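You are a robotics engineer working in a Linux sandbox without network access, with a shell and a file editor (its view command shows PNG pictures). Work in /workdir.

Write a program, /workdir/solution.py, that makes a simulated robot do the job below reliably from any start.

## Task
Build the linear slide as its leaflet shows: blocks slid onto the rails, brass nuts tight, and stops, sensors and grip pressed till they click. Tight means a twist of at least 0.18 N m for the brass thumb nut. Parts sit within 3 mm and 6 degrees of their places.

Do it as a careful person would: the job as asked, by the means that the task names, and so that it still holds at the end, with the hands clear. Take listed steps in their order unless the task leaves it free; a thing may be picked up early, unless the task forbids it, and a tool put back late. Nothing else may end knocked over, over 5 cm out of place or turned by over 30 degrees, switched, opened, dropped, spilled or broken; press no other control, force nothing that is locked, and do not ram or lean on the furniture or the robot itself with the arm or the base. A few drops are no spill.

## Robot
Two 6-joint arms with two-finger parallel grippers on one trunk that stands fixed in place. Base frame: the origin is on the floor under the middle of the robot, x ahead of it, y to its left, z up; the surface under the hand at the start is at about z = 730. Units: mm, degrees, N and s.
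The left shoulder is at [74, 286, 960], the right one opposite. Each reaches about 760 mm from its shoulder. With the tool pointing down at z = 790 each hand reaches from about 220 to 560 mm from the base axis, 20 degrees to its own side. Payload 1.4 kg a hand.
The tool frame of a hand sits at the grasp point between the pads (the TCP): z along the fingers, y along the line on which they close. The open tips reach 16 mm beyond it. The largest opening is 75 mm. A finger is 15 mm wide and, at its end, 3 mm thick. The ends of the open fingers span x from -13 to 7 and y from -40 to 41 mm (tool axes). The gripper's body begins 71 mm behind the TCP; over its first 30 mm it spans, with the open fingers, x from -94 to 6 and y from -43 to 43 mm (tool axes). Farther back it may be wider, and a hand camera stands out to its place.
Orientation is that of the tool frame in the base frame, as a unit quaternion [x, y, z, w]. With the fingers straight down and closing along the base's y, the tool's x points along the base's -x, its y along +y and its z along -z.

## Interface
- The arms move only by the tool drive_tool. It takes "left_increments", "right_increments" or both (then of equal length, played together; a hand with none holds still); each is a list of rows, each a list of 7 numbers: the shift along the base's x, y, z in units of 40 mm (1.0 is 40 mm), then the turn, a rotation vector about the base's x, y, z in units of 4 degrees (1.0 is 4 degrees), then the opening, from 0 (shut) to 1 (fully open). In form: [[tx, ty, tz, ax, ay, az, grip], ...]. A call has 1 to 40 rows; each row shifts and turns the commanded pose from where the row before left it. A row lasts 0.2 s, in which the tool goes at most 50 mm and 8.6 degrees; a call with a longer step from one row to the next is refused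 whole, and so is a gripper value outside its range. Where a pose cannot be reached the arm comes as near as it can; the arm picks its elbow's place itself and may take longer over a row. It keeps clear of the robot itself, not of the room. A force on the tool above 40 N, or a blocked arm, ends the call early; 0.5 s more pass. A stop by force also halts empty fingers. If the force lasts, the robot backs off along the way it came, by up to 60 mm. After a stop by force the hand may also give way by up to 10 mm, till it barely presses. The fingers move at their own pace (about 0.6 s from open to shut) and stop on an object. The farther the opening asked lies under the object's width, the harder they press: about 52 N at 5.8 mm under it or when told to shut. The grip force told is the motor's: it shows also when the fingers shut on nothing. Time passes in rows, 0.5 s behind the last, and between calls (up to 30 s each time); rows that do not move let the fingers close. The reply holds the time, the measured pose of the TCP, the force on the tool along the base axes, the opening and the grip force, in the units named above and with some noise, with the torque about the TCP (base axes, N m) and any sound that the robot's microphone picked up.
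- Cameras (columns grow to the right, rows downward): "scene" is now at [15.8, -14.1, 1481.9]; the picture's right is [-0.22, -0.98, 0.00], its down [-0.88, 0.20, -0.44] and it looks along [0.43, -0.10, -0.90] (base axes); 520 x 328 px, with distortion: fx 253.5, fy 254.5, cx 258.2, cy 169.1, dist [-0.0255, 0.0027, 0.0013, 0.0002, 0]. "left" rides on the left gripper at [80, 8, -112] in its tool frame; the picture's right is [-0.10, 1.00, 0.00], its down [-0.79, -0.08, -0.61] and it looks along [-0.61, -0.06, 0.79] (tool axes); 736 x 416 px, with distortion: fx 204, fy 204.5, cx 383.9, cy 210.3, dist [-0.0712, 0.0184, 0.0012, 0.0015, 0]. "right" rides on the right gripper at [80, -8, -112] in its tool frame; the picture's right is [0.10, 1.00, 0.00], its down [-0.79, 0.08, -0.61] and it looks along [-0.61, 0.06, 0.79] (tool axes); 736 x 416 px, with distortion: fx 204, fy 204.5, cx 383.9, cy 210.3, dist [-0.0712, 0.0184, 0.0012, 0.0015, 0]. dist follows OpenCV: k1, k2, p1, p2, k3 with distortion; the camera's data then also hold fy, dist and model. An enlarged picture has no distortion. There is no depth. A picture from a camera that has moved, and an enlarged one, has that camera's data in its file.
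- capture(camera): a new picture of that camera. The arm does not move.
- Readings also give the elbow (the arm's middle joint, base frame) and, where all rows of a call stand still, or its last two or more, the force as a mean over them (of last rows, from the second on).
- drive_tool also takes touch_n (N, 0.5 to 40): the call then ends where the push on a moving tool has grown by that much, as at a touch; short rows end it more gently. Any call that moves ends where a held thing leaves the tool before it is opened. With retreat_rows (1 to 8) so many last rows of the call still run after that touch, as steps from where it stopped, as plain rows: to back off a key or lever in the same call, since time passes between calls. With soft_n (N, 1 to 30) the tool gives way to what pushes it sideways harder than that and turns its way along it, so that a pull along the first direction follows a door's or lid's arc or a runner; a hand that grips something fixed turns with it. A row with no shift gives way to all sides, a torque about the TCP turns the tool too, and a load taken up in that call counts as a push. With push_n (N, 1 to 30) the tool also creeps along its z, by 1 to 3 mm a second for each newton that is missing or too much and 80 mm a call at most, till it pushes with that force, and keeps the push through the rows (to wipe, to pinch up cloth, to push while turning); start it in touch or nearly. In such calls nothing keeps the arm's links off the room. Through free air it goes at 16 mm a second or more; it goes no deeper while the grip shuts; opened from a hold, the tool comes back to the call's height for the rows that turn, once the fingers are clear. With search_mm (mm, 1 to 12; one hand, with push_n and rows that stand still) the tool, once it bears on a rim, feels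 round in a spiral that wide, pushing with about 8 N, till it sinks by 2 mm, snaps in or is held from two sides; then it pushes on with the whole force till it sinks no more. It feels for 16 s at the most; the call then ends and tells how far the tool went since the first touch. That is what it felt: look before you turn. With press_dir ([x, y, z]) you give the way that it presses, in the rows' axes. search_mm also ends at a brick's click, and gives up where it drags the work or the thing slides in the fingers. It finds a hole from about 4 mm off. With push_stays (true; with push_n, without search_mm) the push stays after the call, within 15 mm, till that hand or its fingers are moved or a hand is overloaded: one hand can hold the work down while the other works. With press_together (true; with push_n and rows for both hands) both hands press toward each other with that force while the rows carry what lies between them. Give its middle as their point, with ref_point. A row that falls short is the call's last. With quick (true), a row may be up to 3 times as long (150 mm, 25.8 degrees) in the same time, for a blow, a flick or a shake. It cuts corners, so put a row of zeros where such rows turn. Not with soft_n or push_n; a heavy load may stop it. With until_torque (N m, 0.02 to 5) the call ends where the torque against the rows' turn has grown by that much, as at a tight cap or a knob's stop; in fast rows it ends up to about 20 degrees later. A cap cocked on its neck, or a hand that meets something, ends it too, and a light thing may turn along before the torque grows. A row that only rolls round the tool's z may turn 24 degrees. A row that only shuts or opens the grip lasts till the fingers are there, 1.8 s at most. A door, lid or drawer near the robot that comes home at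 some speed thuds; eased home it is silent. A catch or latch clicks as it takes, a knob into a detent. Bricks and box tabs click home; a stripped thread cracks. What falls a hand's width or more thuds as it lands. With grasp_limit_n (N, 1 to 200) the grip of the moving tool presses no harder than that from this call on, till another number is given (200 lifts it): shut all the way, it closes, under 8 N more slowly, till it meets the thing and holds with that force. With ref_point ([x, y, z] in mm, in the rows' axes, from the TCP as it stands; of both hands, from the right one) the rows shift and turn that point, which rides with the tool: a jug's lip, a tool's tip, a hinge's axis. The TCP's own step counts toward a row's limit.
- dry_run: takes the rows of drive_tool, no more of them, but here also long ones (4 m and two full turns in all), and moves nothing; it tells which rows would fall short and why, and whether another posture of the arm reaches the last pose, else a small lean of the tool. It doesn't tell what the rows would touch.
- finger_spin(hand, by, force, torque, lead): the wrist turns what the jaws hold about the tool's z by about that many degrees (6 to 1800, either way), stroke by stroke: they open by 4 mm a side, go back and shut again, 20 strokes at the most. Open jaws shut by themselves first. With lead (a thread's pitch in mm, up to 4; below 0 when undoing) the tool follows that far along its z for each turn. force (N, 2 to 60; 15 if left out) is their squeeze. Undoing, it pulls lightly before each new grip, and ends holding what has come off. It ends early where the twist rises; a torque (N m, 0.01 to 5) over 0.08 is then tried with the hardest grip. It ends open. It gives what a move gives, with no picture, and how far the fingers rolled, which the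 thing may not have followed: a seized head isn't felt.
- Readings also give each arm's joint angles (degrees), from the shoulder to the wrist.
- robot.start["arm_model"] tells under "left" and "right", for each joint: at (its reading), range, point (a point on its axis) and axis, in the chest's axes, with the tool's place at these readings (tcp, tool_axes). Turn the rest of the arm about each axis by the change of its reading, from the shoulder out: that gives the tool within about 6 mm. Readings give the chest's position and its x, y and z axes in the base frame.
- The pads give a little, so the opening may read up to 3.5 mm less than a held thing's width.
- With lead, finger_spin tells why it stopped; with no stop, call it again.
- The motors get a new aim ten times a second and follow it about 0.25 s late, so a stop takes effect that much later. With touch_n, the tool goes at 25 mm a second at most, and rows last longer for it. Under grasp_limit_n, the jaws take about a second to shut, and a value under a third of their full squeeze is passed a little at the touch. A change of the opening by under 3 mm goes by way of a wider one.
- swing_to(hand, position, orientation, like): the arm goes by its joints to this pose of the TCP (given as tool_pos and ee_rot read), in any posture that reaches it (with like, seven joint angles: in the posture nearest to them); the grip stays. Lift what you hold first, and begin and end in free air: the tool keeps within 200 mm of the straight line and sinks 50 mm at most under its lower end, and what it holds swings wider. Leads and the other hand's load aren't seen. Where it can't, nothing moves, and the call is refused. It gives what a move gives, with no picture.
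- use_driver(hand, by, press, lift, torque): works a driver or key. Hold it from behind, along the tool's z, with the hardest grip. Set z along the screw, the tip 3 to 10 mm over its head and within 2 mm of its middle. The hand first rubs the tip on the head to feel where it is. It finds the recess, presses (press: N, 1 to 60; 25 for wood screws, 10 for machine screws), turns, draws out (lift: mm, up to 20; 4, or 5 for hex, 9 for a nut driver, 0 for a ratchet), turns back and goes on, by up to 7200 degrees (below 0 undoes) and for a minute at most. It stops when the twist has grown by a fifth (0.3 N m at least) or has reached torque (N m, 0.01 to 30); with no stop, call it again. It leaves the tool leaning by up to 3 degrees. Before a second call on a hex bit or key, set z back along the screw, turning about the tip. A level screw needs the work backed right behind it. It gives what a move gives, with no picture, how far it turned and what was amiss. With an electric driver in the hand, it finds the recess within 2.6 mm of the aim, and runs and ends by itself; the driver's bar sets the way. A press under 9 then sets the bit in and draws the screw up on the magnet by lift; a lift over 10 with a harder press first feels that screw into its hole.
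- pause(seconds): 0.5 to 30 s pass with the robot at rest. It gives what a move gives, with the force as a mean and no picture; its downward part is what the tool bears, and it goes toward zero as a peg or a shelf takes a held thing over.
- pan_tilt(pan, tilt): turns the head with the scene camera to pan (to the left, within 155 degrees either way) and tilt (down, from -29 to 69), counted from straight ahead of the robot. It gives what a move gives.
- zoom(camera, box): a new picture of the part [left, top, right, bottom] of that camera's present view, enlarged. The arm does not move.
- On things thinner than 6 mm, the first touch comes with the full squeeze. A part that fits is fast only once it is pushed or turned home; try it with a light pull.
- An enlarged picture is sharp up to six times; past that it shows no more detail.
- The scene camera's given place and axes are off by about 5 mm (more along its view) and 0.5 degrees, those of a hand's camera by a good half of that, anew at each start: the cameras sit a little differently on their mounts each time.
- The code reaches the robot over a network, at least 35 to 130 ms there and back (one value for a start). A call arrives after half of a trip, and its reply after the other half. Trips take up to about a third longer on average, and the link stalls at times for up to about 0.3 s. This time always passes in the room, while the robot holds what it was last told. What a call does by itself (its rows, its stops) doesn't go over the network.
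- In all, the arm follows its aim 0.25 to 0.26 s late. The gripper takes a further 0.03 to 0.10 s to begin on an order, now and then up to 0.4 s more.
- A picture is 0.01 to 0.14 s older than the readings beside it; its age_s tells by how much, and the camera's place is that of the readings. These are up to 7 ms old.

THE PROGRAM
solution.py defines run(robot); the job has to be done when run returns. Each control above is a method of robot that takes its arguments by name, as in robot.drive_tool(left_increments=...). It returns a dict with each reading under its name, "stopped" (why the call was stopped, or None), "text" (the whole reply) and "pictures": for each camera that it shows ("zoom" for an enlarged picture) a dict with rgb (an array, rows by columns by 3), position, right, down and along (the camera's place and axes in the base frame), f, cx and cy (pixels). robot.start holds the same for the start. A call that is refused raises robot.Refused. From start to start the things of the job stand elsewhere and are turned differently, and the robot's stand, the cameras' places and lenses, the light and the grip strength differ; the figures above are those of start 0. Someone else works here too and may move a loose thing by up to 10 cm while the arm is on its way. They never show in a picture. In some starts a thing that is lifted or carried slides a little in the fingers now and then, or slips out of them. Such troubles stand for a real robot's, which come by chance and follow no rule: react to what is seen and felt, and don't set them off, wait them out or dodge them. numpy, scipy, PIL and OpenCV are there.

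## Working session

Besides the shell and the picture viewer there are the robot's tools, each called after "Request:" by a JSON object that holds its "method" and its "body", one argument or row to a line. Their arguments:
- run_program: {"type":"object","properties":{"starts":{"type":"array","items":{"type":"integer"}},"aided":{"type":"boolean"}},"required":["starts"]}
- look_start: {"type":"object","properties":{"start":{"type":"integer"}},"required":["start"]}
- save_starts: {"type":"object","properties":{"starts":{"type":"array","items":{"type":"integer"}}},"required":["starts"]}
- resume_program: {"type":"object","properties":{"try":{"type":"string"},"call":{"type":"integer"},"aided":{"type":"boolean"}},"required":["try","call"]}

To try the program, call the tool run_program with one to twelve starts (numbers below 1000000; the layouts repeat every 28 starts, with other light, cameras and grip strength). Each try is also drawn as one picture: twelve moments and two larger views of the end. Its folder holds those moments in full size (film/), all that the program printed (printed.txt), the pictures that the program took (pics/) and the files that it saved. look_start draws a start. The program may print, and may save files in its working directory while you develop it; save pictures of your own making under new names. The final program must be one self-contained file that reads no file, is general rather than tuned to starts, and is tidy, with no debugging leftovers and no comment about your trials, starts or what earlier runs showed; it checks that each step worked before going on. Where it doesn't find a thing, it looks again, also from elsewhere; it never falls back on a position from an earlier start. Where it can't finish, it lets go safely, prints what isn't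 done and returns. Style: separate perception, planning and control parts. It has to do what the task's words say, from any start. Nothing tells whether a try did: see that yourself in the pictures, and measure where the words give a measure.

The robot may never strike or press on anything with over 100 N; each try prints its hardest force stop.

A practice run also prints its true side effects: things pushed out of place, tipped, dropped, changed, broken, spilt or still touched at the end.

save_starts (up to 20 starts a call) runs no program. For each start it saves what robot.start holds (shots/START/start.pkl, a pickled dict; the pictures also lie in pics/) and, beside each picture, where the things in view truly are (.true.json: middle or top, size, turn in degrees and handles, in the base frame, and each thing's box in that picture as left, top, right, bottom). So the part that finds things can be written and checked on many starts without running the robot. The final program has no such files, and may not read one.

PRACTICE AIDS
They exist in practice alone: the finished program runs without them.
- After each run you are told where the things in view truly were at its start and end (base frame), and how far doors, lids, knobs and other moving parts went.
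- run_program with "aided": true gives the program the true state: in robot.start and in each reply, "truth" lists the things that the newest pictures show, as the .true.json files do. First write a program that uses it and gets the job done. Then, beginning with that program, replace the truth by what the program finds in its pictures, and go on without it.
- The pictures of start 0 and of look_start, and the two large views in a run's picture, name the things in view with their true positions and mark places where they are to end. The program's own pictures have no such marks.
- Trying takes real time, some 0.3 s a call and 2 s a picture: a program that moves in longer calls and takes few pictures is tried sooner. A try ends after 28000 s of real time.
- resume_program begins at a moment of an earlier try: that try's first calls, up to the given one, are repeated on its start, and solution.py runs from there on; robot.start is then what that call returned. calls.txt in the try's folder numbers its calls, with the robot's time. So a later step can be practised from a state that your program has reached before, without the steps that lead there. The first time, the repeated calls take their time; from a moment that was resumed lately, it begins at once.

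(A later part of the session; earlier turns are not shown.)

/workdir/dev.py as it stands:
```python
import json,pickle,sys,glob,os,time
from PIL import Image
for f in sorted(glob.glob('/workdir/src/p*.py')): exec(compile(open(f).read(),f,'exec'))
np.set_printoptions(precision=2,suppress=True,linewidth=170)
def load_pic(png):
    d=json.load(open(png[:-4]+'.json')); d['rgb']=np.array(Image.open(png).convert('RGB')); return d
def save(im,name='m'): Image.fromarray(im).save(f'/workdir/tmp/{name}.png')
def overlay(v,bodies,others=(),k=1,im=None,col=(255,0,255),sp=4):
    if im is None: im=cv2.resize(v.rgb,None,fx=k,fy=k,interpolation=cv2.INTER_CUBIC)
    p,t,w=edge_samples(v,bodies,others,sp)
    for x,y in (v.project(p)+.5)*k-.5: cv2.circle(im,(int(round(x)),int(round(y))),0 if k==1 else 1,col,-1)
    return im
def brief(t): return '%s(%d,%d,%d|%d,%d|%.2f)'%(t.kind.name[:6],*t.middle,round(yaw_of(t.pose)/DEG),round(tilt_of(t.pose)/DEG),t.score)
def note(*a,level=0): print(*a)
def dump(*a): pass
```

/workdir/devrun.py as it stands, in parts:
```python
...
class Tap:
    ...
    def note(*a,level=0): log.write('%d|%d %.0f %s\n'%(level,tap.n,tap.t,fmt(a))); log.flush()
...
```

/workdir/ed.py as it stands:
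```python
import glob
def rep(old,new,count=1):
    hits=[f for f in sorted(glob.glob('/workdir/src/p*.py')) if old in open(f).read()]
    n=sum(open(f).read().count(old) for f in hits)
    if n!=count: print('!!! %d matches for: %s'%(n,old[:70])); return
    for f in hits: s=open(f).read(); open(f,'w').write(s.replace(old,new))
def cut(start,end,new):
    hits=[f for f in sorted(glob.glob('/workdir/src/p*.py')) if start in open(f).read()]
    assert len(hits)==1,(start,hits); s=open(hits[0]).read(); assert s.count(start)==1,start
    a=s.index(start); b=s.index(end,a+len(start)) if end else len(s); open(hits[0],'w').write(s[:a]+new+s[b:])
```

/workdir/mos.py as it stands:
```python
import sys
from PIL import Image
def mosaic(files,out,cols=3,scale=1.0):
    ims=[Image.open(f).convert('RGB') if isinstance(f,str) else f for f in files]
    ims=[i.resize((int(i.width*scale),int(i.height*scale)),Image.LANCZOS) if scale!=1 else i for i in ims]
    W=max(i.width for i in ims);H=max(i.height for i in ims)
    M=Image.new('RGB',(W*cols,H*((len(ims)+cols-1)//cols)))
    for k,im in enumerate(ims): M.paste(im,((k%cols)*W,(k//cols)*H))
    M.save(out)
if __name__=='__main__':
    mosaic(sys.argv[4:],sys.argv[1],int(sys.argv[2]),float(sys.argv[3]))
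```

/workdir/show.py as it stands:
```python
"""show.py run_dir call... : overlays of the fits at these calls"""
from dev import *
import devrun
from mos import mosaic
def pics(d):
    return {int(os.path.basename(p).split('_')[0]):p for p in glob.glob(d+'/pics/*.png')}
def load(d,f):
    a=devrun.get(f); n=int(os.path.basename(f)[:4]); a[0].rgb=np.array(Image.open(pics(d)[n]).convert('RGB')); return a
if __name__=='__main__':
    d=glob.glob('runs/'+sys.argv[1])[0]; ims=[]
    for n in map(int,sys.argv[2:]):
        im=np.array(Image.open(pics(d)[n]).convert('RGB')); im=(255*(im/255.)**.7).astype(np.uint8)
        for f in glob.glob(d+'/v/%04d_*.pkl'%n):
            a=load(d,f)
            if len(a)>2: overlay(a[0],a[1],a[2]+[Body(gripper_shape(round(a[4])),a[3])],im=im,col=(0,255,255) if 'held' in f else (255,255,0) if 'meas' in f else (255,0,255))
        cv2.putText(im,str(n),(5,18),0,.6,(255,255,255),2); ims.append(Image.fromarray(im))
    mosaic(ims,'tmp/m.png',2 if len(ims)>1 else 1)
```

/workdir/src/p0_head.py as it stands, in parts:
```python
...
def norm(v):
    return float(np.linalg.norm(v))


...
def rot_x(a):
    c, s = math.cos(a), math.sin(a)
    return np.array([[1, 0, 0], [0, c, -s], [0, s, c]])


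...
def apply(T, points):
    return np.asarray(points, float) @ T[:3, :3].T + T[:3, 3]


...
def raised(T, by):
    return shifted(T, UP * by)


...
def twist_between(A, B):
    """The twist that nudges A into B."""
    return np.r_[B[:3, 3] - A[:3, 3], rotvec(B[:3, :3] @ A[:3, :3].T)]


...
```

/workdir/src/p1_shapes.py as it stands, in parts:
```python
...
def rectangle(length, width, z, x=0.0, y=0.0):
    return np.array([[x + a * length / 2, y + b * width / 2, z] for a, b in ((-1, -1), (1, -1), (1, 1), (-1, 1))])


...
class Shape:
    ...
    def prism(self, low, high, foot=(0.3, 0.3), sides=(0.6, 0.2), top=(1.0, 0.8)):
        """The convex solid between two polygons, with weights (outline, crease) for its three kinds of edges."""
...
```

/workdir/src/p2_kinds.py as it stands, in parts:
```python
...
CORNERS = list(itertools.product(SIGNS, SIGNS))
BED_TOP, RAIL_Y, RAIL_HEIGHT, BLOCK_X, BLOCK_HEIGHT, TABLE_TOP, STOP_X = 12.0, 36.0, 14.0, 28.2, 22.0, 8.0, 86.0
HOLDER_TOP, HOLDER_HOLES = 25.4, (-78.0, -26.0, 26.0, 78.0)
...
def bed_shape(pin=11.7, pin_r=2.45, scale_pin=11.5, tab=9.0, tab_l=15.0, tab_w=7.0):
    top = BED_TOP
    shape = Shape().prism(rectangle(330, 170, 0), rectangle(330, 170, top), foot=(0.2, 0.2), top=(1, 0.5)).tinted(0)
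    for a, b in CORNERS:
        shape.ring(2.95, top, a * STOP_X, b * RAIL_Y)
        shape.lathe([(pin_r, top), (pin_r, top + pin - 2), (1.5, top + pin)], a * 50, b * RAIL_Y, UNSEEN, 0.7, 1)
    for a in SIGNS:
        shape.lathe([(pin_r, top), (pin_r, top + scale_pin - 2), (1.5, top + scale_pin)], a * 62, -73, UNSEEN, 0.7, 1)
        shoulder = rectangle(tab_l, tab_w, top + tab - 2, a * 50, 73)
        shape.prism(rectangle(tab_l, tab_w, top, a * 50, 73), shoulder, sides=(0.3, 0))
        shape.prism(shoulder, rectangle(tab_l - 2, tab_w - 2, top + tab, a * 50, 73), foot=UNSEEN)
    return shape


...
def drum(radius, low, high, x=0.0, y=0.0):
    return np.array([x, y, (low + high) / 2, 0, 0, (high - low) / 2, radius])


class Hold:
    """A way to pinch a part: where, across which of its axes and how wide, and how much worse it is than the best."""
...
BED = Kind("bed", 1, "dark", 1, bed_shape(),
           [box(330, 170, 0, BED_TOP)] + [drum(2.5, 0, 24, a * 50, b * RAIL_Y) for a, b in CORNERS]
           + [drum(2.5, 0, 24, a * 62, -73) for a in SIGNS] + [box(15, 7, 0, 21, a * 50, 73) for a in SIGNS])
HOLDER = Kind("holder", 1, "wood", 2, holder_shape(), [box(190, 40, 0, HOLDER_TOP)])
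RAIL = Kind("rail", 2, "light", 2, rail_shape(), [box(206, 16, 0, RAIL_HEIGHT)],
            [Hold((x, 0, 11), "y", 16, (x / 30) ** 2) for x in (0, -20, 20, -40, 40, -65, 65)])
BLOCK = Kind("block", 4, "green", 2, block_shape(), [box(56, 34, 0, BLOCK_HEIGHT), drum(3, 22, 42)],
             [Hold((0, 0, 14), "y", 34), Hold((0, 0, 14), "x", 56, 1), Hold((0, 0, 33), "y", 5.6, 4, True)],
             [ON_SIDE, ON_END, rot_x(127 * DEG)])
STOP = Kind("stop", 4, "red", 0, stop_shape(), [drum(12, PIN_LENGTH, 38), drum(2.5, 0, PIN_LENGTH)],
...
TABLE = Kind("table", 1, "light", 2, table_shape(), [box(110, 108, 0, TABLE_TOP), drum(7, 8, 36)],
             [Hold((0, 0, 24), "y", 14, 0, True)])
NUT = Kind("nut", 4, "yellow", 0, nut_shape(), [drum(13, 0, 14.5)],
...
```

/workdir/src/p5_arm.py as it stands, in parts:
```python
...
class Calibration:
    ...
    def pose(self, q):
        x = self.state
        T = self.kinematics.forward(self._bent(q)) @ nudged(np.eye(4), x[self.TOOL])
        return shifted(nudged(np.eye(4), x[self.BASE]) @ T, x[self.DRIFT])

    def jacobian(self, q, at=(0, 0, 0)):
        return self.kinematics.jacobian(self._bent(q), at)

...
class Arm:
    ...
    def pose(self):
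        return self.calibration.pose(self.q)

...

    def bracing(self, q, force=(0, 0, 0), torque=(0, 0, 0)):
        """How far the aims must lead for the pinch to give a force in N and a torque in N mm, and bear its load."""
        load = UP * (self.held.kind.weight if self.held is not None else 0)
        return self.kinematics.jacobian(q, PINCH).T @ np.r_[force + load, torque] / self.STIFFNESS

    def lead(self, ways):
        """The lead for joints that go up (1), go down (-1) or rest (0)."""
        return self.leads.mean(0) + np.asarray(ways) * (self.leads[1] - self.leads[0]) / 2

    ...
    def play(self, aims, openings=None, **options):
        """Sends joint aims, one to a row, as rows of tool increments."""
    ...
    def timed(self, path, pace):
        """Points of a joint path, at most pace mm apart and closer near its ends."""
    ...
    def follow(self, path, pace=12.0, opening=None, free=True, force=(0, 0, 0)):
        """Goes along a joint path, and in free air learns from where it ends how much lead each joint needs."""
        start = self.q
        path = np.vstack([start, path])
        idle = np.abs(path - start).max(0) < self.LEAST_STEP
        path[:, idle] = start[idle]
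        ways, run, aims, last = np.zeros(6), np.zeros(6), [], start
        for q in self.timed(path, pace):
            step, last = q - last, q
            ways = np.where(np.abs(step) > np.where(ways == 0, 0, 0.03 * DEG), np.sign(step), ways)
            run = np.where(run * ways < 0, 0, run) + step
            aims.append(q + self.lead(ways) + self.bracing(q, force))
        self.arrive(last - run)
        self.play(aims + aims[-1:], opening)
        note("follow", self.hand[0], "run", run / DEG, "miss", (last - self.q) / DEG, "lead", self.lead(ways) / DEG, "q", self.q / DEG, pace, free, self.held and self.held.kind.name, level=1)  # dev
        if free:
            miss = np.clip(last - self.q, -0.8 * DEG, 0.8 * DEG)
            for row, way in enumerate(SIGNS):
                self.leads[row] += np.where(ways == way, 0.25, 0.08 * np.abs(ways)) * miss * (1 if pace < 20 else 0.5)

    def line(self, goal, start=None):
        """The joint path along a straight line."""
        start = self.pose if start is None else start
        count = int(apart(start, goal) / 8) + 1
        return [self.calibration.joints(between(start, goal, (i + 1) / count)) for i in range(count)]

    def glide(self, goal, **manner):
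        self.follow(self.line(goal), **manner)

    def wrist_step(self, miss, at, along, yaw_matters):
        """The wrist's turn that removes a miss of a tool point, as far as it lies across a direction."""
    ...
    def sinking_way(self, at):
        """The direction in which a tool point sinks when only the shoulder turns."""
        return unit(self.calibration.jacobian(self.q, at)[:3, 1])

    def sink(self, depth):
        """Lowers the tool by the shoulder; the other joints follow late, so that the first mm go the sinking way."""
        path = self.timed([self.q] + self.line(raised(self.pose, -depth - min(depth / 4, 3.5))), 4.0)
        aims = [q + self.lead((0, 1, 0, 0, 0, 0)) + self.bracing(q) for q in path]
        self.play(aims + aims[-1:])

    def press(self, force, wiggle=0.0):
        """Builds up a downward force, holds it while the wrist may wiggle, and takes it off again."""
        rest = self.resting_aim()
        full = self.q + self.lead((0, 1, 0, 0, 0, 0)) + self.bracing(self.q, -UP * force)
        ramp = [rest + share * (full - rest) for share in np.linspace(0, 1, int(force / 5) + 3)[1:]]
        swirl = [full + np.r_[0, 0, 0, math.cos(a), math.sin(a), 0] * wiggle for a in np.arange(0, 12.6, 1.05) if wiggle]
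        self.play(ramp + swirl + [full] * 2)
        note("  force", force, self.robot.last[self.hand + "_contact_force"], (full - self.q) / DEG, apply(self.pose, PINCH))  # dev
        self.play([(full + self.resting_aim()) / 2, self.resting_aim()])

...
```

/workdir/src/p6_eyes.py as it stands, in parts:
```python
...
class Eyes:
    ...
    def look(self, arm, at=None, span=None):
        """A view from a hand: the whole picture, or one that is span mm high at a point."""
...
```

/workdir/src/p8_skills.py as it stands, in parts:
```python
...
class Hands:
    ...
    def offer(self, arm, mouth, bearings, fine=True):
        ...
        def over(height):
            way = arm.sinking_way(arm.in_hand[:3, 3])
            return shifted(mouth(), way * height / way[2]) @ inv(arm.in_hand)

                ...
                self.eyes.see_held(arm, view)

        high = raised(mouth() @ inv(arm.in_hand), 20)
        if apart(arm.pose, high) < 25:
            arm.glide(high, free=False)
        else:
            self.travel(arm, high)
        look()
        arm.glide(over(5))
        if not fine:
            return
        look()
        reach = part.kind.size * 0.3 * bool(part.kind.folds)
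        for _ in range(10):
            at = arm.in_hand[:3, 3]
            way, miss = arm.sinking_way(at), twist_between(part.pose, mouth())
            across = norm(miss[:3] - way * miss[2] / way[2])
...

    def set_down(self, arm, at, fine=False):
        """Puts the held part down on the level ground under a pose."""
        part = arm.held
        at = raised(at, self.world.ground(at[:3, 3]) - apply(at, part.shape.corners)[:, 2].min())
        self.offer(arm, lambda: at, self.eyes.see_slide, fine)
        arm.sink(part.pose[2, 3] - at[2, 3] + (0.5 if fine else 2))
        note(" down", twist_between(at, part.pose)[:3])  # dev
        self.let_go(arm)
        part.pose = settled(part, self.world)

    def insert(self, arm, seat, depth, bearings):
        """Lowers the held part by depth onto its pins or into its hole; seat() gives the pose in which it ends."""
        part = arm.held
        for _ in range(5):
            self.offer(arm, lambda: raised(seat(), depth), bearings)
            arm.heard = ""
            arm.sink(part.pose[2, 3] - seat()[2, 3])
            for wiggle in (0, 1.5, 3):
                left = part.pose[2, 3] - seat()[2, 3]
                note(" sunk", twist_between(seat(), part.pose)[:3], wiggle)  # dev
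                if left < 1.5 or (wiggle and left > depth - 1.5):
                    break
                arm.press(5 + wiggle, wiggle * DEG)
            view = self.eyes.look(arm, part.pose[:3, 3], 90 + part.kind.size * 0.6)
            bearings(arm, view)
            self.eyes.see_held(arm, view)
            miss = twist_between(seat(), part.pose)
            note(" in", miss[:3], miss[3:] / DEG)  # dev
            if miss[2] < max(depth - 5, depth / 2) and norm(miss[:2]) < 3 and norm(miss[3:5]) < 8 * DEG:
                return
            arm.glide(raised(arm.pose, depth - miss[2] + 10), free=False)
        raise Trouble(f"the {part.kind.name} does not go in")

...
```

```bash
cd /workdir; cat > L <<'EOF'
#!/bin/bash
# L run from to [pattern]
f=$(ls -d runs/$1)/log.txt
grep '^0|' $f | awk -F'[| ]' -v a=$2 -v b=$3 '$2>=a && $2<=b' | cut -c3- | grep -E "${4:-.}" | sed -E 's/ +/ /g; s/\[ /[/g; s/ \]/]/g; s/([0-9]\.[0-9])[0-9]([] ])/\1\2/3g'
EOF
chmod +x L; ./L 013_start2 0 85; ls runs/013_start2/pics | head -8; head -5 runs/013_start2/calls.txt | cut -c1-150
```

```text
2 4 fingers left 1.00 311.00 [-3.8 -0.6 -3.6]
4 6 fingers right 0.97 325.00 [-2.9 1.2 6.6]
17 16 orient left [0.88] [-22.04 -1.3 -3.0] [-0.6 2.8 -1.5]
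17 16 see bed 21 0.88 1079 [0.22 -0.4 -0.1] [-0.0 0.0 0.0] chi 0
18 16 search left []
21 23 orient right [0.96] [-29.77 6.6 -13.2] [-1.7 3.0 4.7]
21 23 see bed 21 0.96 746 [0.64 1.6 -0.1] [0.0 0.0 0.0] chi 0
22 23 search right []
22 23 SITE rail [0. 36. 12.]
22 23 LEG rail(258,20,736|86,0|0.97) right site cost 1.3 hold [0. 0. 11.] y head 86 90 lean 20 20 [496.36 -26.27 742.]
24 28 see rail 1 0.83 254 [2.52 2.9 2.9] [0.0 -0.3 0.0] chi 2
25 30 settle [1.57 0.4 0.84] 1
26 30 see rail 1 0.93 237 [1.59 4.1 0.5] [-0.0 -0.1 -0.1] chi 2
27 31 settle [-0.5 0.43 -0.22] 1
28 31 see rail 1 0.92 219 [0.23 0.3 0.5] [-0.0 -0.0 -0.0] chi 1
28 31 settle [0.18 0.92 0.0] 0
29 33 closed 15.60 16
32 38 see bed 1 0.90 403 [2.09 5.0 2.7] [0.7 0.1 -0.0] chi 7
32 38 held rail 0.99 185 [-0.97 -0.0 -0.4] [0.1 -1.3 -0.]
34 40 see bed 1 0.91 370 [0.08 0.8 0.0] [0.0 0.0 -0.0] chi 1
34 40 held rail 1.00 178 [0.05 -0.0 -0.0] [0.0 -0.3 -0.0]
34 40 offer [4.6 5.27 0.04] [0.5 -1.2 0.2] across 6.98
35 41 offer [1.2 1.19 -0.85] [0.4 -0.5 -0.0] across 2.03
36 42 offer [0.59 0.44 -1.6] [0.2 -0.4 -0.0] across 1.40
37 44 offer [-0.76 -0.16 -1.3] [0.1 -0.1 -0.0] across 0.31
38 45 offer [-0.38 0.03 -2.8] [0.1 -0.2 -0.0] across 0.87
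39 46 offer [-1.45 -0.93 -2.2] [-0.1 0.0 -0.0] across 0.83
40 47 offer [-1.07 -0.43 -1.9] [0.0 -0.0 -0.0] across 0.39
41 50 sunk [0.97 0.49 1.3] 0
42 50 see bed 1 0.91 356 [-0.43 -0.7 -0.0] [0.0 0.1 -0.1] chi 1
42 50 held rail 0.99 178 [-0.01 -0.0 0.0] [0.0 -0.1 0.]
42 50 in [-0.29 0.42 0.2] [0. 0.1 0.1]
45 53 see bed 1 0.90 358 [1.04 0.5 0.4] [0.1 -0.1 0.] chi 2
45 53 measure rail 0.99 221 [-0.26 0.5 -0.4] [0.2 -0.4 0.1]
45 53 SITE rail [0. -36. 12.]
45 53 LEG rail(304,36,736|94,0|0.97) left site cost 1.1 hold [0. 0. 11.] y head -86 -90 lean 15 15 [424.36 -25.72 742.]
48 62 see rail 1 1.00 244 [2.72 -5.9 2.4] [-0.6 -0.5 0.0] chi 4
50 66 settle [0.59 -0.18 0.5] 2
51 66 see rail 1 1.00 213 [0.66 -0.6 0.1] [-0.1 -0.0 0.0] chi 0
53 68 settle [-0.1 0.02 0.1] 2
54 68 see rail 1 1.00 207 [0.51 -0.1 -0.1] [-0.0 0. 0.0] chi 0
54 68 settle [-0.22 0.4 0.03] 0
55 70 closed 15.60 16
58 75 see bed 2 0.95 565 [0.76 -2.6 1.1] [-0.3 -0.0 0.1] chi 2
58 75 held rail 0.99 189 [0.46 -0.1 -0.0] [0.0 -0.0 0.0]
60 76 see bed 2 0.92 557 [0.07 -0.1 0.2] [-0. -0. 0.0] chi 0
60 76 held rail 1.00 179 [0.08 0.0 -0.1] [0.0 0.1 0.0]
60 76 offer [8.17 -3.18 1.7] [-0.8 -2.2 0.0] across 8.04
61 78 offer [7.71 -3.21 1.0] [-0.8 -1.9 0.0] across 7.90
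62 79 offer [7.51 -3.02 0.8] [-0.8 -1.9 0.0] across 7.72
63 81 offer [7.35 -2.83 0.5] [-0.8 -1.9 0.0] across 7.64
64 82 offer [6.87 -2.66 0.1] [-0.8 -1.8 0.1] across 7.29
65 84 offer [6.66 -2.76 -0.0] [-0.8 -1.7 0.1] across 7.24
66 85 offer [6.3 -2.44 -0.29] [-0.8 -1.7 0.1] across 6.88
67 86 offer [6.17 -2.55 -0.4] [-0.8 -1.6 0.1] across 6.86
68 87 offer [5.88 -2.37 -0.5] [-0.7 -1.5 0.1] across 6.58
69 89 offer [5.37 -2.23 -0.8] [-0.8 -1.4 0.0] across 6.19
71 92 sunk [-6.2 2.09 11.27] 0
72 94 force 5 [-1.7, 2.2, 5.3] [0.02 2.42 0.3 -1.6 0.9 -0.1] [418.2 -24.0 763.9]
73 95 sunk [-6.26 1.55 11.8] 1.50
74 95 see bed 2 0.93 548 [1.41 1.6 0.2] [0.0 -0.0 0.2] chi 2
74 95 held rail 0.99 181 [0.04 0. -0.0] [0.0 -0.0 0.0]
74 95 in [-7.37 -0.16 11.8] [0.7 1.4 -0.5]
77 98 see bed 2 0.95 536 [0.03 -0.5 0.4] [-0.0 -0.0 0.0] chi 1
77 98 held rail 1.00 204 [-0.07 0.0 0.2] [0.0 -0.0 -0.0]
79 100 see bed 2 0.93 527 [-0.56 -0.1 -0.0] [0.0 0.0 -0.0] chi 0
79 100 held rail 1.00 194 [0.14 -0.0 -0.3] [0.0 0.1 0.0]
79 100 offer [-9.08 4.35 -3.6] [0.6 1.7 -0.0] across 8.57
80 101 offer [-3.12 0.5 -3.74] [-0.2 0.5 -0.0] across 1.99
81 102 offer [-2.75 0.69 -3.7] [-0.1 0.4 0.0] across 1.58
82 104 offer [-2.65 0.72 -3.7] [-0.1 0.4 0.0] across 1.47
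83 105 offer [-0.9 0.96 -3.6] [-0.02 -0.0 0.0] across 0.28
84 107 sunk [2.22 -1.76 11.8] 0
85 109 force 5 [-1.8, 1.7, 5.5] [0.02 2.43 0.3 -1.1 0.6 -0.0] [426.5 -27.9 764.5]
000_left.json
000_left.png
000_right.json
000_right.png
000_scene.json
000_scene.png
002_zoom.json
002_zoom.png
1 3.9 s drive_tool
2 4.0 s zoom
3 6.1 s drive_tool
4 6.2 s zoom
5 7.5 s pan_tilt
```

```bash
cd /workdir; export OMP_NUM_THREADS=1; grep follow runs/013_start2/log.txt | awk -F'[| ]' '($2>=23&&$2<=36)||($2>=47&&$2<=66)' | sed -E 's/ +/ /g; s/\[ /[/g; s/ q \[.*\]//' | cut -d' ' -f1,4- | cut -c3-170; python3 - <<'EOF'
import json,glob
f=glob.glob('shots/2/pics/*scene.true.json')[0]
d=json.load(open(f)); d=d if isinstance(d,list) else d.get('things',d)
seen=set()
for t in d:
    if t['name'] not in seen: seen.add(t['name']); print(t['name'],t.get('middle'),t.get('size'))
EOF
```

```text
23 r run [44.63 12.45 5.21 -47.02 4.29 43.79] miss [-0.07 0.05 -0.46 0.17 -0.14 0.17] lead [0.44 1.3 0.94 -0.89 0.75 0.85] 42 True None
25 r run [-0.23 3.55 0. -4.06 -0.41 0.34] miss [0.23 -0.15 0.17 -0.23 -0. -0.22] lead [-0.45 1.31 -0.13 -0.87 -0.76 0.87] 12.00 True None
27 r run [0. 2.61 -0.69 -2.42 -0.4 -0.48] miss [0.08 -0.04 0.18 -0.24 0.01 0.02] lead [0.03 1.27 -1.15 -0.93 -0.76 -0.86] 12.00 True None
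30 r run [0. -4.21 -1.17 5.38 0. 0. ] miss [0.12 -0.5 -0.66 -0.33 -0.1 -0.08] lead [0.03 -1.93 -1.1 0.94 -0.01 -0.02] 12.00 False rail
31 r run [-26.15 30.82 -60.45 36.47 7.2 30.1 ] miss [0.09 -1.22 0.53 -1.06 0.5 0.1 ] lead [-0.39 1.26 -1.1 0.94 0.73 0.82] 28 True rail
33 r run [0.3 2.81 -4.18 0. 0.13 -0.23] miss [0.02 -0.23 -0.67 -0.59 -0.01 0.12] lead [0.45 1.16 -1.04 -0.09 0.79 -0.85] 12.00 True rail
35 r run [0.3 0.5 -1.87 0. -0.17 0. ] miss [0.02 -0.33 -0.27 -0.26 0.19 -0.04] lead [0.46 1.1 -1.2 -0.09 -0.74 0.01] 12.00 True rail
36 r run [0. -0.21 -0.27 -0.24 0.07 0. ] miss [0.2 -0.09 -0.24 -0.11 -0.1 -0. ] lead [0.04 -2.01 -1.27 -1.02 0.8 0.01] 12.00 True rail
47 l run [-102.73 16.37 28.18 -55.85 -9.84 -12.33] miss [-0.07 -0.31 -0.04 -0.26 0.15 0.21] lead [-0.44 1.31 0.99 -0.9 -0.77 -0.83] 42 True None
49 l run [-0.76 3.19 0.75 -5.42 0.11 0.67] miss [0.07 -0.03 -0.16 -0.36 -0.04 -0.27] lead [-0.45 1.27 0.99 -0.93 0.62 0.83] 12.00 True None
50 l run [0. 0. 0. -0.62 0. -0.15] miss [-0.03 0. 0.04 -0.17 0.1 0.04] lead [-0.02 -0.25 -0.08 -1.02 -0.07 -0.82] 12.00 True None
52 l run [0. 2.17 0.38 -2.64 0. 0. ] miss [0.06 -0.02 -0.05 -0.16 0.02 -0.1 ] lead [-0.02 1.26 0.94 -1.07 -0.07 -0.02] 12.00 True None
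53 l run [0. 0. 0. -0.23 0.15 0. ] miss [-0.03 0.04 -0.02 0.04 -0.09 -0.04] lead [-0.02 -0.25 -0.09 -1.11 0.61 -0.02] 12.00 True None
56 l run [0. -4.28 -1.22 5.5 0. 0. ] miss [-0. -0.51 -0.72 -0.08 0.01 0.01] lead [-0.02 -1.76 -1.11 0.86 -0.08 -0.02] 12.00 False rail
57 l run [5.4 24.3 -47.67 25.09 -1.83 -9.71] miss [0.03 -0.58 -0.57 -0.52 -0.13 -0.01] lead [0.4 1.26 -1.11 0.86 -0.76 -0.81] 28 True rail
59 l run [0.18 1.58 -1.11 -2.26 -0.16 0.26] miss [0.04 -0.45 -0.66 -1.04 0.84 -0.27] lead [0.4 1.19 -1.18 -1.12 -0.77 0.77] 12.00 True rail
61 l run [0. -0.57 -0.23 -1.46 0.79 0. ] miss [0.11 -0.32 -0.45 -1.3 0.61 -0.01] lead [-0.01 -1.82 -1.34 -1.32 0.65 -0.07] 12.00 True rail
62 l run [0. -0.4 -0.39 -1.3 0.66 0. ] miss [0. -0.46 -0.22 -1.4 0.66 -0. ] lead [-0.01 -1.9 -1.46 -1.52 0.8 -0.07] 12.00 True rail
63 l run [0. -0.44 -0.26 -1.37 0.66 0. ] miss [0.08 -0.42 -0.2 -1.41 0.63 -0.02] lead [-0.01 -2.01 -1.51 -1.72 0.96 -0.07] 12.00 True rail
64 l run [0. -0.43 -0.21 -1.4 0.64 -0.11] miss [0.02 -0.39 -0.17 -1.38 0.58 0.07] lead [-0.01 -2.12 -1.56 -1.92 1.12 -0.84] 12.00 True rail
65 l run [0. -0.41 -0.16 -1.39 0.59 0. ] miss [0.05 -0.35 -0.17 -1.38 0.47 -0.08] lead [-0.01 -2.22 -1.6 -2.12 1.27 -0.06] 12.00 True rail
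66 l run [0. -0.37 -0.17 -1.38 0.51 0. ] miss [-0. -0.42 -0.06 -1.4 0.5 -0. ] lead [-0.01 -2.3 -1.65 -2.32 1.38 -0.06] 12.00 True rail
slide bed None [330.0, 170.0, 25.0]
slide rail None [206.0, 16.0, 14.0]
runner block None [56.0, 34.0, 42.0]
slide table None [110.0, 108.0, 36.0]
white scale bar None [144.0, 16.0, 14.0]
brass thumb nut None [26.0, 26.0, 15.0]
red end stop None [24.0, 24.0, 38.0]
```

```bash
cd /workdir; export OMP_NUM_THREADS=1; cat > e4.py <<'EOF'
from ed import *
rep('= 12.0, 36.0, 14.0, 28.2,','= 13.5, 36.0, 14.0, 28.2,')
rep('prism(rectangle(330, 170, 0), rectangle(330, 170, top)','prism(rectangle(330, 170, top - 12), rectangle(330, 170, top)')
rep('drum(2.5, 0, 24,','drum(2.5, 0, 25,',2)
rep('box(15, 7, 0, 21,','box(15, 7, 0, 22.5,')
rep('for x in (0, -20, 20, -40, 40, -65, 65)])','for x in (0, -20, 20, -40, 40, -65, 65)], weight=3.0)')
rep('[ON_SIDE, ON_END, rot_x(127 * DEG)])','[ON_SIDE, ON_END, rot_x(127 * DEG)], weight=1.2)')
rep('[Hold((0, 0, 24), "y", 14, 0, True)])','[Hold((0, 0, 24), "y", 14, 0, True)], weight=2.5)')
cut('        load = UP * (self.held','\n    def lead(self','''        torques = self.kinematics.jacobian(q, PINCH)[:3].T @ force
        if self.held is not None:
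            middle = apply(self.in_hand, self.held.kind.middle)
            torques = torques + self.kinematics.jacobian(q, middle)[2] * self.held.kind.weight
        return torques / self.STIFFNESS
''')
rep('def bracing(self, q, force=(0, 0, 0), torque=(0, 0, 0)):','def bracing(self, q, force=(0, 0, 0)):')
rep('to give a force in N and a torque in N mm, and bear its load','to give a force and to bear its load')
rep('''miss * (1 if pace < 20 else 0.5)
''','''miss * (1 if pace < 20 else 0.5)
            self.leads = np.clip(self.leads, self.LEADS - 0.6 * DEG, self.LEADS + 0.6 * DEG)
''')
cut('    def sink(self, depth)','    def press(','''    def shoulder_step(self, depth):
        """The turn of the shoulder alone that lowers the pinch by a depth."""
        return np.eye(6)[1] * -depth / self.calibration.jacobian(self.q, PINCH)[2, 1]

    def sink(self, depth, first=4.0):
        """Lowers the tool by a depth. The first mm of it go the sinking way, on which no other joint can jerk."""
        knee = self.q + self.shoulder_step(min(first, depth))
        start, rest = self.calibration.pose(knee), max(depth - first, 0)
        path = self.timed([self.q, knee] + self.line(raised(start, -rest - min(rest / 4, 3)), start), 4.0)
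        aims = [q + self.lead((0, 1, 0, 0, 0, 0)) + self.bracing(q) for q in path]
        self.play(aims + aims[-1:])

''')
cut('        arm.glide(over(5))','    def set_down','''        arm.glide(over(7))
        if not fine:
            return
        look()
        reach = part.kind.size * 0.3 * bool(part.kind.folds)
        for _ in range(12):
            at = arm.in_hand[:3, 3]
            way, miss = arm.sinking_way(at), twist_between(part.pose, mouth())
            height, across = -miss[2], norm(miss[:3] - way * miss[2] / way[2])
            note(" offer", miss[:3], miss[3:] / DEG, "across %.2f" % across)  # dev
            if not 1.5 < height < 7:
                arm.follow([arm.q + arm.shoulder_step(height - 4.5)], free=False)
            elif across > 6 or norm(miss[3:5]) * max(part.kind.size, 80) > 4.5:
                arm.glide(over(7), free=False)
            elif across + abs(miss[5]) * reach > 0.55 + reach / 200:
                arm.follow([arm.q + arm.wrist_step(miss, at, way, reach > 0)], free=height > 3)
            else:
                break

''')
rep('arm.sink(part.pose[2, 3] - at[2, 3] + (0.5 if fine else 2))','arm.sink(part.pose[2, 3] - at[2, 3] + (1 if fine else 2), 12)')
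rep('arm.sink(part.pose[2, 3] - seat()[2, 3])','arm.sink(part.pose[2, 3] - seat()[2, 3], part.pose[2, 3] - seat()[2, 3] - depth + 1)')
EOF
python3 e4.py
```

```text
(no output)
```

Request:
{"method": "run_program", "body": {
  "starts": [2]
}}

```text
start 2: the program ran to its end; ended at 750 s after 511 calls; force stops 0; side effects: none; picture: runs/014_start2/film.png
truly, at the start (base frame, mm): slide bed middle [455.0, -22.0, 742.0], turned -90.0 degrees; slide rail middle [299.0, 40.0, 737.0], turned -86.0 degrees; slide rail middle [254.0, 23.0, 737.0], turned -94.0 degrees; runner block middle [582.0, -175.0, 751.0], turned 94.0 degrees; runner block middle [534.0, -275.0, 751.0], turned -10.0 degrees; runner block middle [651.0, -352.0, 751.0], turned 141.0 degrees; runner block middle [446.0, -349.0, 751.0], turned -95.0 degrees; slide table middle [477.0, 258.0, 748.0], turned -175.0 degrees; white scale bar middle [346.0, 261.0, 737.0], turned -88.0 degrees; brass thumb nut middle [233.0, -147.0, 737.0], turned -141.0 degrees; red end stop middle [606.0, -112.0, 749.0], turned -149.0 degrees; brass thumb nut middle [433.0, -288.0, 737.0], turned -101.0 degrees; red end stop middle [305.0, -167.0, 749.0], turned 138.0 degrees; brass thumb nut middle [316.0, -353.0, 737.0], turned -174.0 degrees; red end stop middle [283.0, -230.0, 749.0], turned -145.0 degrees; brass thumb nut middle [525.0, -378.0, 737.0], turned -163.0 degrees
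truly, at the end (base frame, mm): slide bed middle [455.0, -22.0, 742.0], turned -90.0 degrees; slide rail middle [419.0, -22.0, 751.0], turned -90.0 degrees; slide rail middle [491.0, -22.0, 751.0], turned -90.0 degrees; runner block middle [419.0, -51.0, 767.0], turned 90.0 degrees; runner block middle [491.0, -51.0, 767.0], turned 90.0 degrees; runner block middle [419.0, 6.0, 767.0], turned -90.0 degrees; runner block middle [491.0, 6.0, 767.0], turned 90.0 degrees; slide table middle [477.0, 258.0, 748.0], turned -175.0 degrees; white scale bar middle [346.0, 261.0, 737.0], turned -88.0 degrees; brass thumb nut middle [233.0, -147.0, 737.0], turned -141.0 degrees; red end stop middle [606.0, -112.0, 749.0], turned -149.0 degrees; brass thumb nut middle [433.0, -288.0, 737.0], turned -101.0 degrees; red end stop middle [491.0, 64.0, 755.0], turned 167.0 degrees; brass thumb nut middle [316.0, -353.0, 737.0], turned -174.0 degrees; red end stop middle [491.0, -108.0, 755.0], turned -132.0 degrees; brass thumb nut middle [525.0, -378.0, 737.0], turned -163.0 degrees
Stopped: the right arm was stopped: stopped in row 9 (right hand): the arm was blocked; the commanded pose is now the measured one
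calls 511 sim 749 real 533
```

```bash
cd /workdir; ./L 014_start2 68 150 | grep -v -E "see |settle" | cut -c1-140; echo ...; ./L 014_start2 150 520 "SITE|LEG|TROU|block \[|slide|press|force|route| in " | cut -c1-140;  grep '^2' runs/014_start2/log.txt | grep -v "^[^>]*> [a-z]* joints allow[^/]*$" | cut -c3-200 | sed -E 's/(left|right) joints allow[^/]*//g' | grep -E "[a-z]{4}" | head -20
```

```text
68 88 offer [-1.12 0.26 -7.7] [-0.7 -0.4 0.3] across 2.34
69 90 offer [-0.94 0.33 -7.5] [-0.7 -0.4 0.3] across 2.43
70 91 offer [-0.79 0.5 -7.37] [-0.7 -0.5 0.3] across 2.59
71 92 offer [-0.72 0.5 -7.25] [-0.7 -0.5 0.3] across 2.59
72 93 offer [-0.77 0.43 -7.2] [-0.7 -0.5 0.3] across 2.49
74 97 sunk [-1.23 -1.41 10.9] 0
75 99 force 5 [-0.5, 0.0, 4.3] [0.07 2.4 -0.05 0.0 0.0 0.1] [494.6 -28.6 764.1]
76 100 sunk [-0.74 -1.31 11.4] 1.50
77 100 held rail 1.00 178 [0.21 -0.0 -0.3] [0.0 0.0 -0.0]
77 100 in [-1.95 -2.58 10.8] [0.2 1.1 -0.3]
80 103 held rail 0.99 186 [-0.05 -0.0 0.0] [0.0 -0.0 -0.0]
82 105 held rail 1.00 201 [-0.13 -0. 0.0] [-0.0 0.0 0.0]
82 105 offer [-3.01 -1.78 -10.6] [-0.0 0.2 0.0] across 0.55
83 106 offer [-3.8 -2.31 -10.74] [-0.1 0.3 0.0] across 0.36
84 108 offer [-2.98 -1.76 -6.9] [0.0 -0.0 0.0] across 0.77
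85 110 sunk [1.81 1.37 4.7] 0
86 112 force 5 [-1.4, -2.0, 2.0] [0.04 1.82 0.3 0.0 -0.0 0.1] [497.0 -25.6 754.1]
87 113 sunk [1.33 1.18 1.2] 1.50
88 113 held rail 0.98 178 [0.19 0.0 -0.1] [0.0 -0.6 -0.0]
88 113 in [-0.22 0.3 0.09] [0.1 0.8 0.0]
91 116 measure rail 1.00 220 [-0.36 0.3 -0.4] [0.2 -0.3 0.0]
91 116 SITE rail [0. -36. 13.5]
91 116 LEG rail(304,36,737|94,0|0.97) left site cost 1.1 hold [0. 0. 11.] y head -86 -90 lean 15 15 [424.36 -25.73 743.5]
100 132 closed 15.60 16
103 136 held rail 1.00 195 [0.41 -0.1 0.0] [0.0 -0.0 -0.0]
105 138 held rail 1.00 185 [0.03 0.0 -0.1] [0.0 0.0 -0.0]
105 138 offer [-3.23 1.08 -9.0] [0.2 0.2 0.1] across 1.44
106 140 offer [-2.43 0.26 -7.1] [0.0 0.0 0.2] across 1.73
107 141 offer [-2.48 0.22 -7.1] [0.0 0.0 0.2] across 1.75
108 142 offer [-2.34 0.18 -6.9] [0.0 0.0 0.2] across 1.75
109 143 offer [-2.57 2.43 -7.5] [0.6 -0.0 0.0] across 0.42
110 145 offer [-2.54 2.06 -6.9] [0.5 -0.0 0.0] across 0.36
111 147 sunk [0.15 0.1 3.37] 0
112 149 force 5 [0.2, -0.6, 4.9] [0.14 1.82 0.1 0.1 -0.0 -0.0] [424.0 -24.7 754.9]
113 150 sunk [-0.37 0.47 1.6] 1.50
114 154 force 6.50 [-3.2, 2.1, 5.7] [0.09 2.4 0.4 0.0 -0.0 0.0] [423.9 -24.7 754.3]
115 155 sunk [-0.36 0.33 1.3] 3
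116 155 held rail 0.99 179 [0.14 -0.0 -0.1] [0.0 -0.2 0.0]
116 155 in [-0.11 0.91 1.2] [0.0 1.0 -0.0]
119 158 measure rail 1.00 221 [-0.12 0.8 1.4] [0.1 0.4 -0.0]
119 158 SITE block [-28.2 36. 15.5]
119 158 LEG block(449,-352,740|85,0|0.94) right site cost 5.7 hold [0. 0. 14.] y head -95 90 lean 45 45 [497.37 107.73 743.5]
128 174 closed 33.70 34
131 183 held block 0.79 248 [-0.56 0.0 0.7] [0.0 -1.2 0.]
133 185 held block 0.83 223 [-0.25 0.0 0.3] [-0.1 0.0 -0.0]
133 185 offer [1.11 0.75 -6.7] [0.4 -0.5 -0.1] across 3.76
134 186 offer [-1.16 -0.71 -7.7] [0.1 -0.1 0.1] across 1.39
135 188 offer [-0.71 -0.42 -6.7] [0.1 -0.2 0.0] across 1.60
136 189 offer [-2.05 -1.43 -7.7] [-0.0 0.1 0.1] across 0.25
137 190 offer [-1.87 -1.32 -6.6] [-0.0 0.0 0.0] across 0.10
138 192 down [0.28 0.21 1.7]
141 195 measure block 0.92 217 [-0.44 -0.2 -0.7] [0.3 -0. -0.0]
141 195 block [-134.12 35.92 12.7] -0.12
144 205 measure block 0.95 229 [0.23 -2.8 1.3] [-0.2 -0.3 -0.0]
144 205 block [-131.25 36.25 14.0] -0.20
147 213 pushed [-0.28 -3.52 -1.3] tip z 19.31
150 216 measure block 0.94 224 [-0.01 1.3 1.4] [-0.1 -0.1 1.0]
150 216 block [-33.06 36.27 15.4] 0.84
150 216 SITE block [28.2 36. 15.5]
150 216 LEG block(537,-279,740|169,0|0.93) right site cost 1.1 hold [0. 0. 14.] y head -11 90 lean 10 10 [495.35 -160.27 743.5]
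...
150 216 block [-33.06 36.27 15.4] 0.84
150 216 SITE block [28.2 36. 15.5]
150 216 LEG block(537,-279,740|169,0|0.93) right site cost 1.1 hold [0. 0. 14.] y head -11 90 lean 10 10 [495.35 -160.27 743.5]
153 225 TROUBLE the block is not where it was seen
155 227 SITE block [28.2 36. 15.5]
155 227 LEG block(473,-350,740|162,0|0.95) right site cost 1.1 hold [0. 0. 14.] y head -18 90 lean 10 10 [495.35 -160.27 743.5]
181 262 block [133.48 35.73 12.0] 0.01
183 268 block [134.59 36.42 12.7] 0.12
190 281 block [34.32 35.83 14.4] -0.03
190 281 SITE block [-28.2 -36. 15.5]
190 281 LEG block(654,-357,740|140,0|0.93) right site cost 2.8 hold [0. 0. 14.] y head -40 90 lean 40 40 [425.37 108.27 743.5]
214 316 block [-133.91 -35.88 13.4] -0.60
217 325 block [-132.76 -36.27 14.9] -0.48
223 337 block [-34.58 -35.93 16.0] 0.22
223 337 SITE block [28.2 -36. 15.5]
223 337 LEG block(585,-180,741|94,0|0.96) right site cost 4.5 hold [0. 0. 33.] y head 19 15 lean 25 25 [423.35 -159.72 743.5]
243 366 block [133.15 -34.83 14.5] 0.03
245 369 block [133. -34.52 14.31] 0.06
251 380 block [37.34 -35.21 15.1] 0.01
254 389 slide 7.13
263 400 slide 3.75
272 411 slide 1.50
283 424 slide 0.40
286 428 slide 4.72
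296 441 slide 2.48
303 449 slide 0.34
307 460 slide -9.41
318 474 slide -5.61
328 486 slide -2.68
333 492 slide -0.21
336 496 slide -5.80
346 508 slide -2.88
351 514 slide -0.23
352 516 SITE stop [-86. 36. 5.5]
352 516 LEG stop(309,-170,760|0,0|0.96) left site cost 0.6 hold [0. 0. 32.5] y head -60 -30 lean 20 20 [497.01 59.73 735.5]
368 546 force 5 [-1.4, 0.2, 7.9] [0.08 3.32 0.9 0.8 -0.0 -0.0] [499.9 59.0 789.9]
370 547 in [2.18 -0.7 22.31] [-0.1 0.8 0.0]
382 560 in [-0.4 -0.03 1.62] [0.4 1.1 -0.]
383 563 force 10 [-1.6, 0.1, 13.2] [0.08 4.91 1.5 2.0 -0.1 -0.0] [496.5 60.0 767.9]
384 564 pressed 10 False [497.49 59.4 769.18]
385 566 force 16 [-1.4, 0.6, 18.3] [0.04 6.89 2.7 3.2 -0.0 -0.0] [495.9 60.4 767.2]
386 567 pressed 16 False [497.63 59.51 768.7]
387 569 force 22 [-2.2, 1.6, 25.3] [0.24 8.87 3.6 4.3 -0.0 0.0] [493.7 61.5 765.]
388 570 pressed 22 False [496.96 59.64 768.2]
389 573 force 28 [-1.8, 1.8, 28.8] [0.13 10.28 4.6 5.2 -0.0 -0.0] [489.7 63.8 759.2]
390 574 pressed 28 False [496.75 59.83 767.4]
397 584 force 10 [-2.2, 2.8, 10.2] [0.07 4.95 1.4 0.6 -0.1 -0.1] [495.4 61.1 779.9]
398 585 pressed 10 False [496.21 60.72 781.0]
399 587 force 16 [-3.3, 0.9, 18.2] [0.17 6.75 2.7 1.0 -0.0 -0.0] [494.8 61.4 778.8]
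400 588 pressed 16 False [495.94 60.8 780.6]
401 590 force 22 [-1.5, 2.1, 24.6] [0.15 8.78 3.6 1.5 -0.1 -0.0] [494.2 61.9 778.0]
402 592 pressed 22 False [495.92 60.66 780.3]
403 594 force 28 [-2.1, 1.2, 29.1] [0.18 10.05 4.6 1.7 -0.1 -0.0] [490.4 63.8 771.4]
404 596 pressed 28 False [495.58 60.89 779.4]
405 597 press_home False
406 597 SITE stop [86. 36. 5.5]
406 597 LEG stop(286,-232,760|0,0|0.97) right site cost 0.3 hold [0. 0. 32.5] y head 15 30 lean 10 10 [495.71 -112.27 735.5]
428 631 force 5 [-0.2, -0.9, 8.4] [0.09 3.15 0.4 -0.2 0.0 -0.1] [496.9 -111.5 788.8]
430 632 in [1.04 1.3 22.72] [0.2 0.5 -0.1]
443 649 force 5 [-1.1, -1.0, 6.8] [0.06 2.96 0.4 -0.0 0.1 -0.0] [496.0 -112.1 767.0]
445 650 in [-0.88 -0.45 1.3] [-0.6 0.9 -0.0]
446 652 force 10 [-2.4, -3.5, 11.9] [0.07 4.8 1.09 -0.5 0.4 -0.1] [494.9 -112.3 766.9]
447 653 pressed 10 False [495.89 -112.06 767.6]
448 655 force 16 [-3.9, -2.7, 17.6] [0.07 6.71 1.9 -0.9 0.6 -0.2] [494.3 -112.2 766.3]
449 656 pressed 16 False [495.69 -111.84 767.3]
450 659 force 22 [-0.3, -0.3, 23.9] [0.01 8.81 2.5 -1.1 1.0 -0.2] [493.0 -112.5 765.4]
451 660 pressed 22 False [494.97 -111.86 766.9]
452 662 force 28 [-2.8, -2.4, 28.6] [0.07 9.99 3.5 -1.8 1.2 -0.2] [489.2 -113.5 759.6]
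453 664 pressed 28 False [494.65 -111.37 765.9]
461 675 force 10 [-0.5, -0.8, 11.5] [-0.12 4.74 1.3 0.4 0.3 -0.1] [493.3 -111.8 780.8]
462 676 pressed 10 False [494.6 -111.46 781.68]
463 678 force 16 [-2.1, -1.4, 18.8] [-0.08 6.61 2.3 0.7 0.5 -0.2] [492.7 -112.0 779.9]
464 679 pressed 16 False [494.38 -111.3 781.22]
465 681 force 22 [-0.7, -0.5, 24.5] [0.09 8.62 3.0 1.1 0.7 -0.3] [491.0 -112.5 778.7]
466 682 pressed 22 False [494.08 -111.43 780.8]
467 685 force 28 [-2.7, -1.2, 29.9] [-0.09 9.88 4.1 1.2 1.0 -0.3] [488.0 -113.8 773.3]
468 686 pressed 28 False [493.5 -111.64 780.17]
469 688 press_home False
470 688 SITE stop [-86. -36. 5.5]
470 688 LEG stop(437,-243,760|0,0|0.95) right site cost 0.5 hold [0. 0. 32.5] y head 15 60 lean 20 20 [425.01 60.27 735.5]
494 720 force 5 [0.2, -1.9, 6.3] [-0.01 3.17 0.6 0.9 0.1 -0.1] [424.4 60.6 770.0]
496 725 force 6.50 [-3.0, -2.3, 8.5] [-0.09 3.8 0.8 1.0 0.0 -0.0] [423.9 60.4 769.6]
498 726 in [-0.72 -1.25 1.0] [-0.7 0.2 -0.1]
499 728 force 10 [-1.6, -2.3, 12.9] [-0.01 5.13 1.3 1.9 0.1 -0.2] [424.1 59.4 769.0]
500 730 pressed 10 False [425.11 60.38 770.]
501 732 force 16 [-1.3, -0.8, 19.1] [-0.07 7.23 2.5 2.8 0.3 -0.1] [423.4 58.7 768.4]
502 733 pressed 16 False [424.97 60.37 770.1]
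503 735 force 22 [-1.3, -2.5, 25.5] [-0.1 9.32 3.44 3.8 0.4 -0.2] [422.5 57.8 767.4]
504 736 pressed 22 False [424.85 60.4 769.83]
505 739 TROUBLE the right arm was stopped: stopped in row 9 (right hand): the arm was blocked; the commanded pose is now the measured one
383 563    > / heard: snap
443 649    > / heard: snap
494 720    > / heard: snap
505 739    > / stops so far: 1 / stopped in row 9 (right hand): the arm was blocked; the commanded pose is now the measured one
506 743    > / heard: pop / stops so far: 1
508 745    > / stops so far: 1
509 746    > / stops so far: 1
510 748    > / stops so far: 1
511 749    > / stops so far: 1
```

```bash
cd /workdir; export OMP_NUM_THREADS=1; rm -f tmp/m.png; ./L 014_start2 360 382 | cut -c1-100; ./L 014_start2 418 430 | cut -c1-100; python3 show.py 014_start2 133 144 181 366 382 424
```

```text
360 532 closed 21.90 24
363 538 see bed 3 0.91 463 [-1.23 0.0 -0.6] [0.0 0.1 -0.1] chi 1
363 538 held stop 0.96 93 [-0.35 -0.1 -0.5] [0.3 0.8 -0.1]
365 540 see bed 3 0.91 455 [-0.45 0.1 -0.2] [0.0 0.0 -0.0] chi 1
365 540 held stop 0.94 89 [0.56 -0.0 -0.6] [0.2 0.2 -0.1]
365 540 offer [-1.47 0.33 -6.5] [0.1 -0.6 -0.2] across 1.32
366 541 offer [-2.84 1.3 -6.69] [0.3 -0.3 -0.0] across 0.41
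367 544 sunk [1.9 -0.62 21.21] 0
368 546 force 5 [-1.4, 0.2, 7.9] [0.08 3.32 0.9 0.8 -0.0 -0.0] [499.9 59.0 789.9]
369 547 sunk [2.43 -0.86 22.2] 1.50
370 547 see bed 3 0.92 451 [0.46 -0.2 -0.0] [-0. -0.0 0.0] chi 1
370 547 held stop 0.95 86 [0.05 0.0 -0.1] [0.0 0.2 -0.0]
370 547 in [2.18 -0.7 22.31] [-0.1 0.8 0.0]
373 550 see bed 3 0.92 465 [-0.18 0.5 0.1] [-0.0 0.0 0.0] chi 1
373 550 held stop 0.95 91 [-0.14 -0.0 0.1] [-0.0 -0.1 0.0]
375 551 see bed 3 0.92 472 [0.02 0.1 -0.3] [0.0 0.0 0.0] chi 1
375 551 held stop 0.95 88 [-0.41 0.0 0.5] [-0.0 -0.1 0.0]
375 551 offer [-6.9 2.46 -11.36] [0.3 0.9 -0.1] across 2.93
376 553 offer [-3.87 0.43 -2.5] [-0.1 0.0 -0.1] across 2.93
377 554 offer [-0.98 1.29 -2.3] [0.1 -0.6 0.0] across 0.82
378 555 offer [1.02 -0.19 -2.0] [-0.1 -1.0 0.0] across 1.88
379 557 offer [-0.13 0.43 -2.2] [-0.0 -0.7 -0.0] across 0.70
380 558 offer [-1.04 0.82 -2.2] [0.0 -0.5 -0.0] across 0.41
381 560 sunk [0.16 -0.33 1.2] 0
382 560 see bed 3 0.88 343 [0.26 0.1 -0.4] [0. -0.0 0.0] chi 0
382 560 held stop 0.86 72 [0.52 0.0 -0.5] [-0.1 0.3 0.0]
382 560 in [-0.4 -0.03 1.62] [0.4 1.1 -0.]
418 615 see stop 1 0.96 139 [-0.09 -0.1 0.2] [-0.0 0.0 -0.] chi 0
418 615 settle [0.16 -0.12 1.4] 0
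419 617 closed 22.30 24
422 622 see bed 4 0.93 341 [-0.29 0.0 -0.4] [-0.0 -0.1 0.1] chi 2
422 622 held stop 0.95 84 [0.43 -0.0 -0.3] [0.0 0.7 -0.0]
424 624 see bed 4 0.94 365 [-0. -0.07 -0.0] [-0.0 -0.1 0.] chi 1
424 624 held stop 0.94 80 [-0.04 -0. 0.0] [-0.1 0.0 0.0]
424 624 offer [-2.51 -1.7 -8.32] [-0.2 -0.1 0.1] across 0.76
425 625 offer [-2.93 -1.6 -8.28] [-0.2 -0.0 0.1] across 0.33
426 626 offer [-2.15 -1.19 -6.3] [-0.1 -0.2 0.1] across 0.33
427 629 sunk [1.14 0.62 22.3] 0
428 631 force 5 [-0.2, -0.9, 8.4] [0.09 3.15 0.4 -0.2 0.0 -0.1] [496.9 -111.5 788.8]
429 632 sunk [1.72 0.83 23.] 1.50
430 632 see bed 4 0.94 348 [0.57 -0.2 -0.0] [-0.0 -0.1 -0.0] chi 1
430 632 held stop 0.95 80 [-0.08 -0.0 0.1] [-0.1 -0.1 0.0]
430 632 in [1.04 1.3 22.72] [0.2 0.5 -0.1]Traceback (most recent call last):
  File "/workdir/show.py", line 12, in <module>
    im=np.array(Image.open(pics(d)[n]).convert('RGB')); im=(255*(im/255.)**.7).astype(np.uint8)
                           ~~~~~~~^^^
KeyError: 133
```

```bash
cd /workdir; ls runs/014_start2/pics | grep png | tr '\n' ' ' | cut -c1-600; ls runs/014_start2/pics | wc -l; ls runs/014_start2/pics | tail -2; ls runs/014_start2/v | wc -l
```

```text
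000_left.png 000_right.png 000_scene.png 002_zoom.png 005_zoom.png 007_scene.png 008_zoom.png 009_zoom.png 010_zoom.png 011_zoom.png 012_zoom.png 013_zoom.png 014_zoom.png 015_zoom.png 016_zoom.png 019_left.png 020_left.png 024_right.png 025_right.png 027_zoom.png 030_zoom.png 033_zoom.png 039_zoom.png 042_zoom.png 068_zoom.png 071_zoom.png 074_zoom.png 094_zoom.png 097_zoom.png 099_zoom.png 107_zoom.png 110_zoom.png 114_zoom.png 117_zoom.png 120_zoom.png 125_zoom.png 127_zoom.png 140_zoom.png 143_zoom.png 147_zoom.png 149_zoom.png 153_zoom.png 158_zoom.png 160_zoom.png 169_zoom.png 173_zoom.p
232
559_zoom.json
559_zoom.png
176
```

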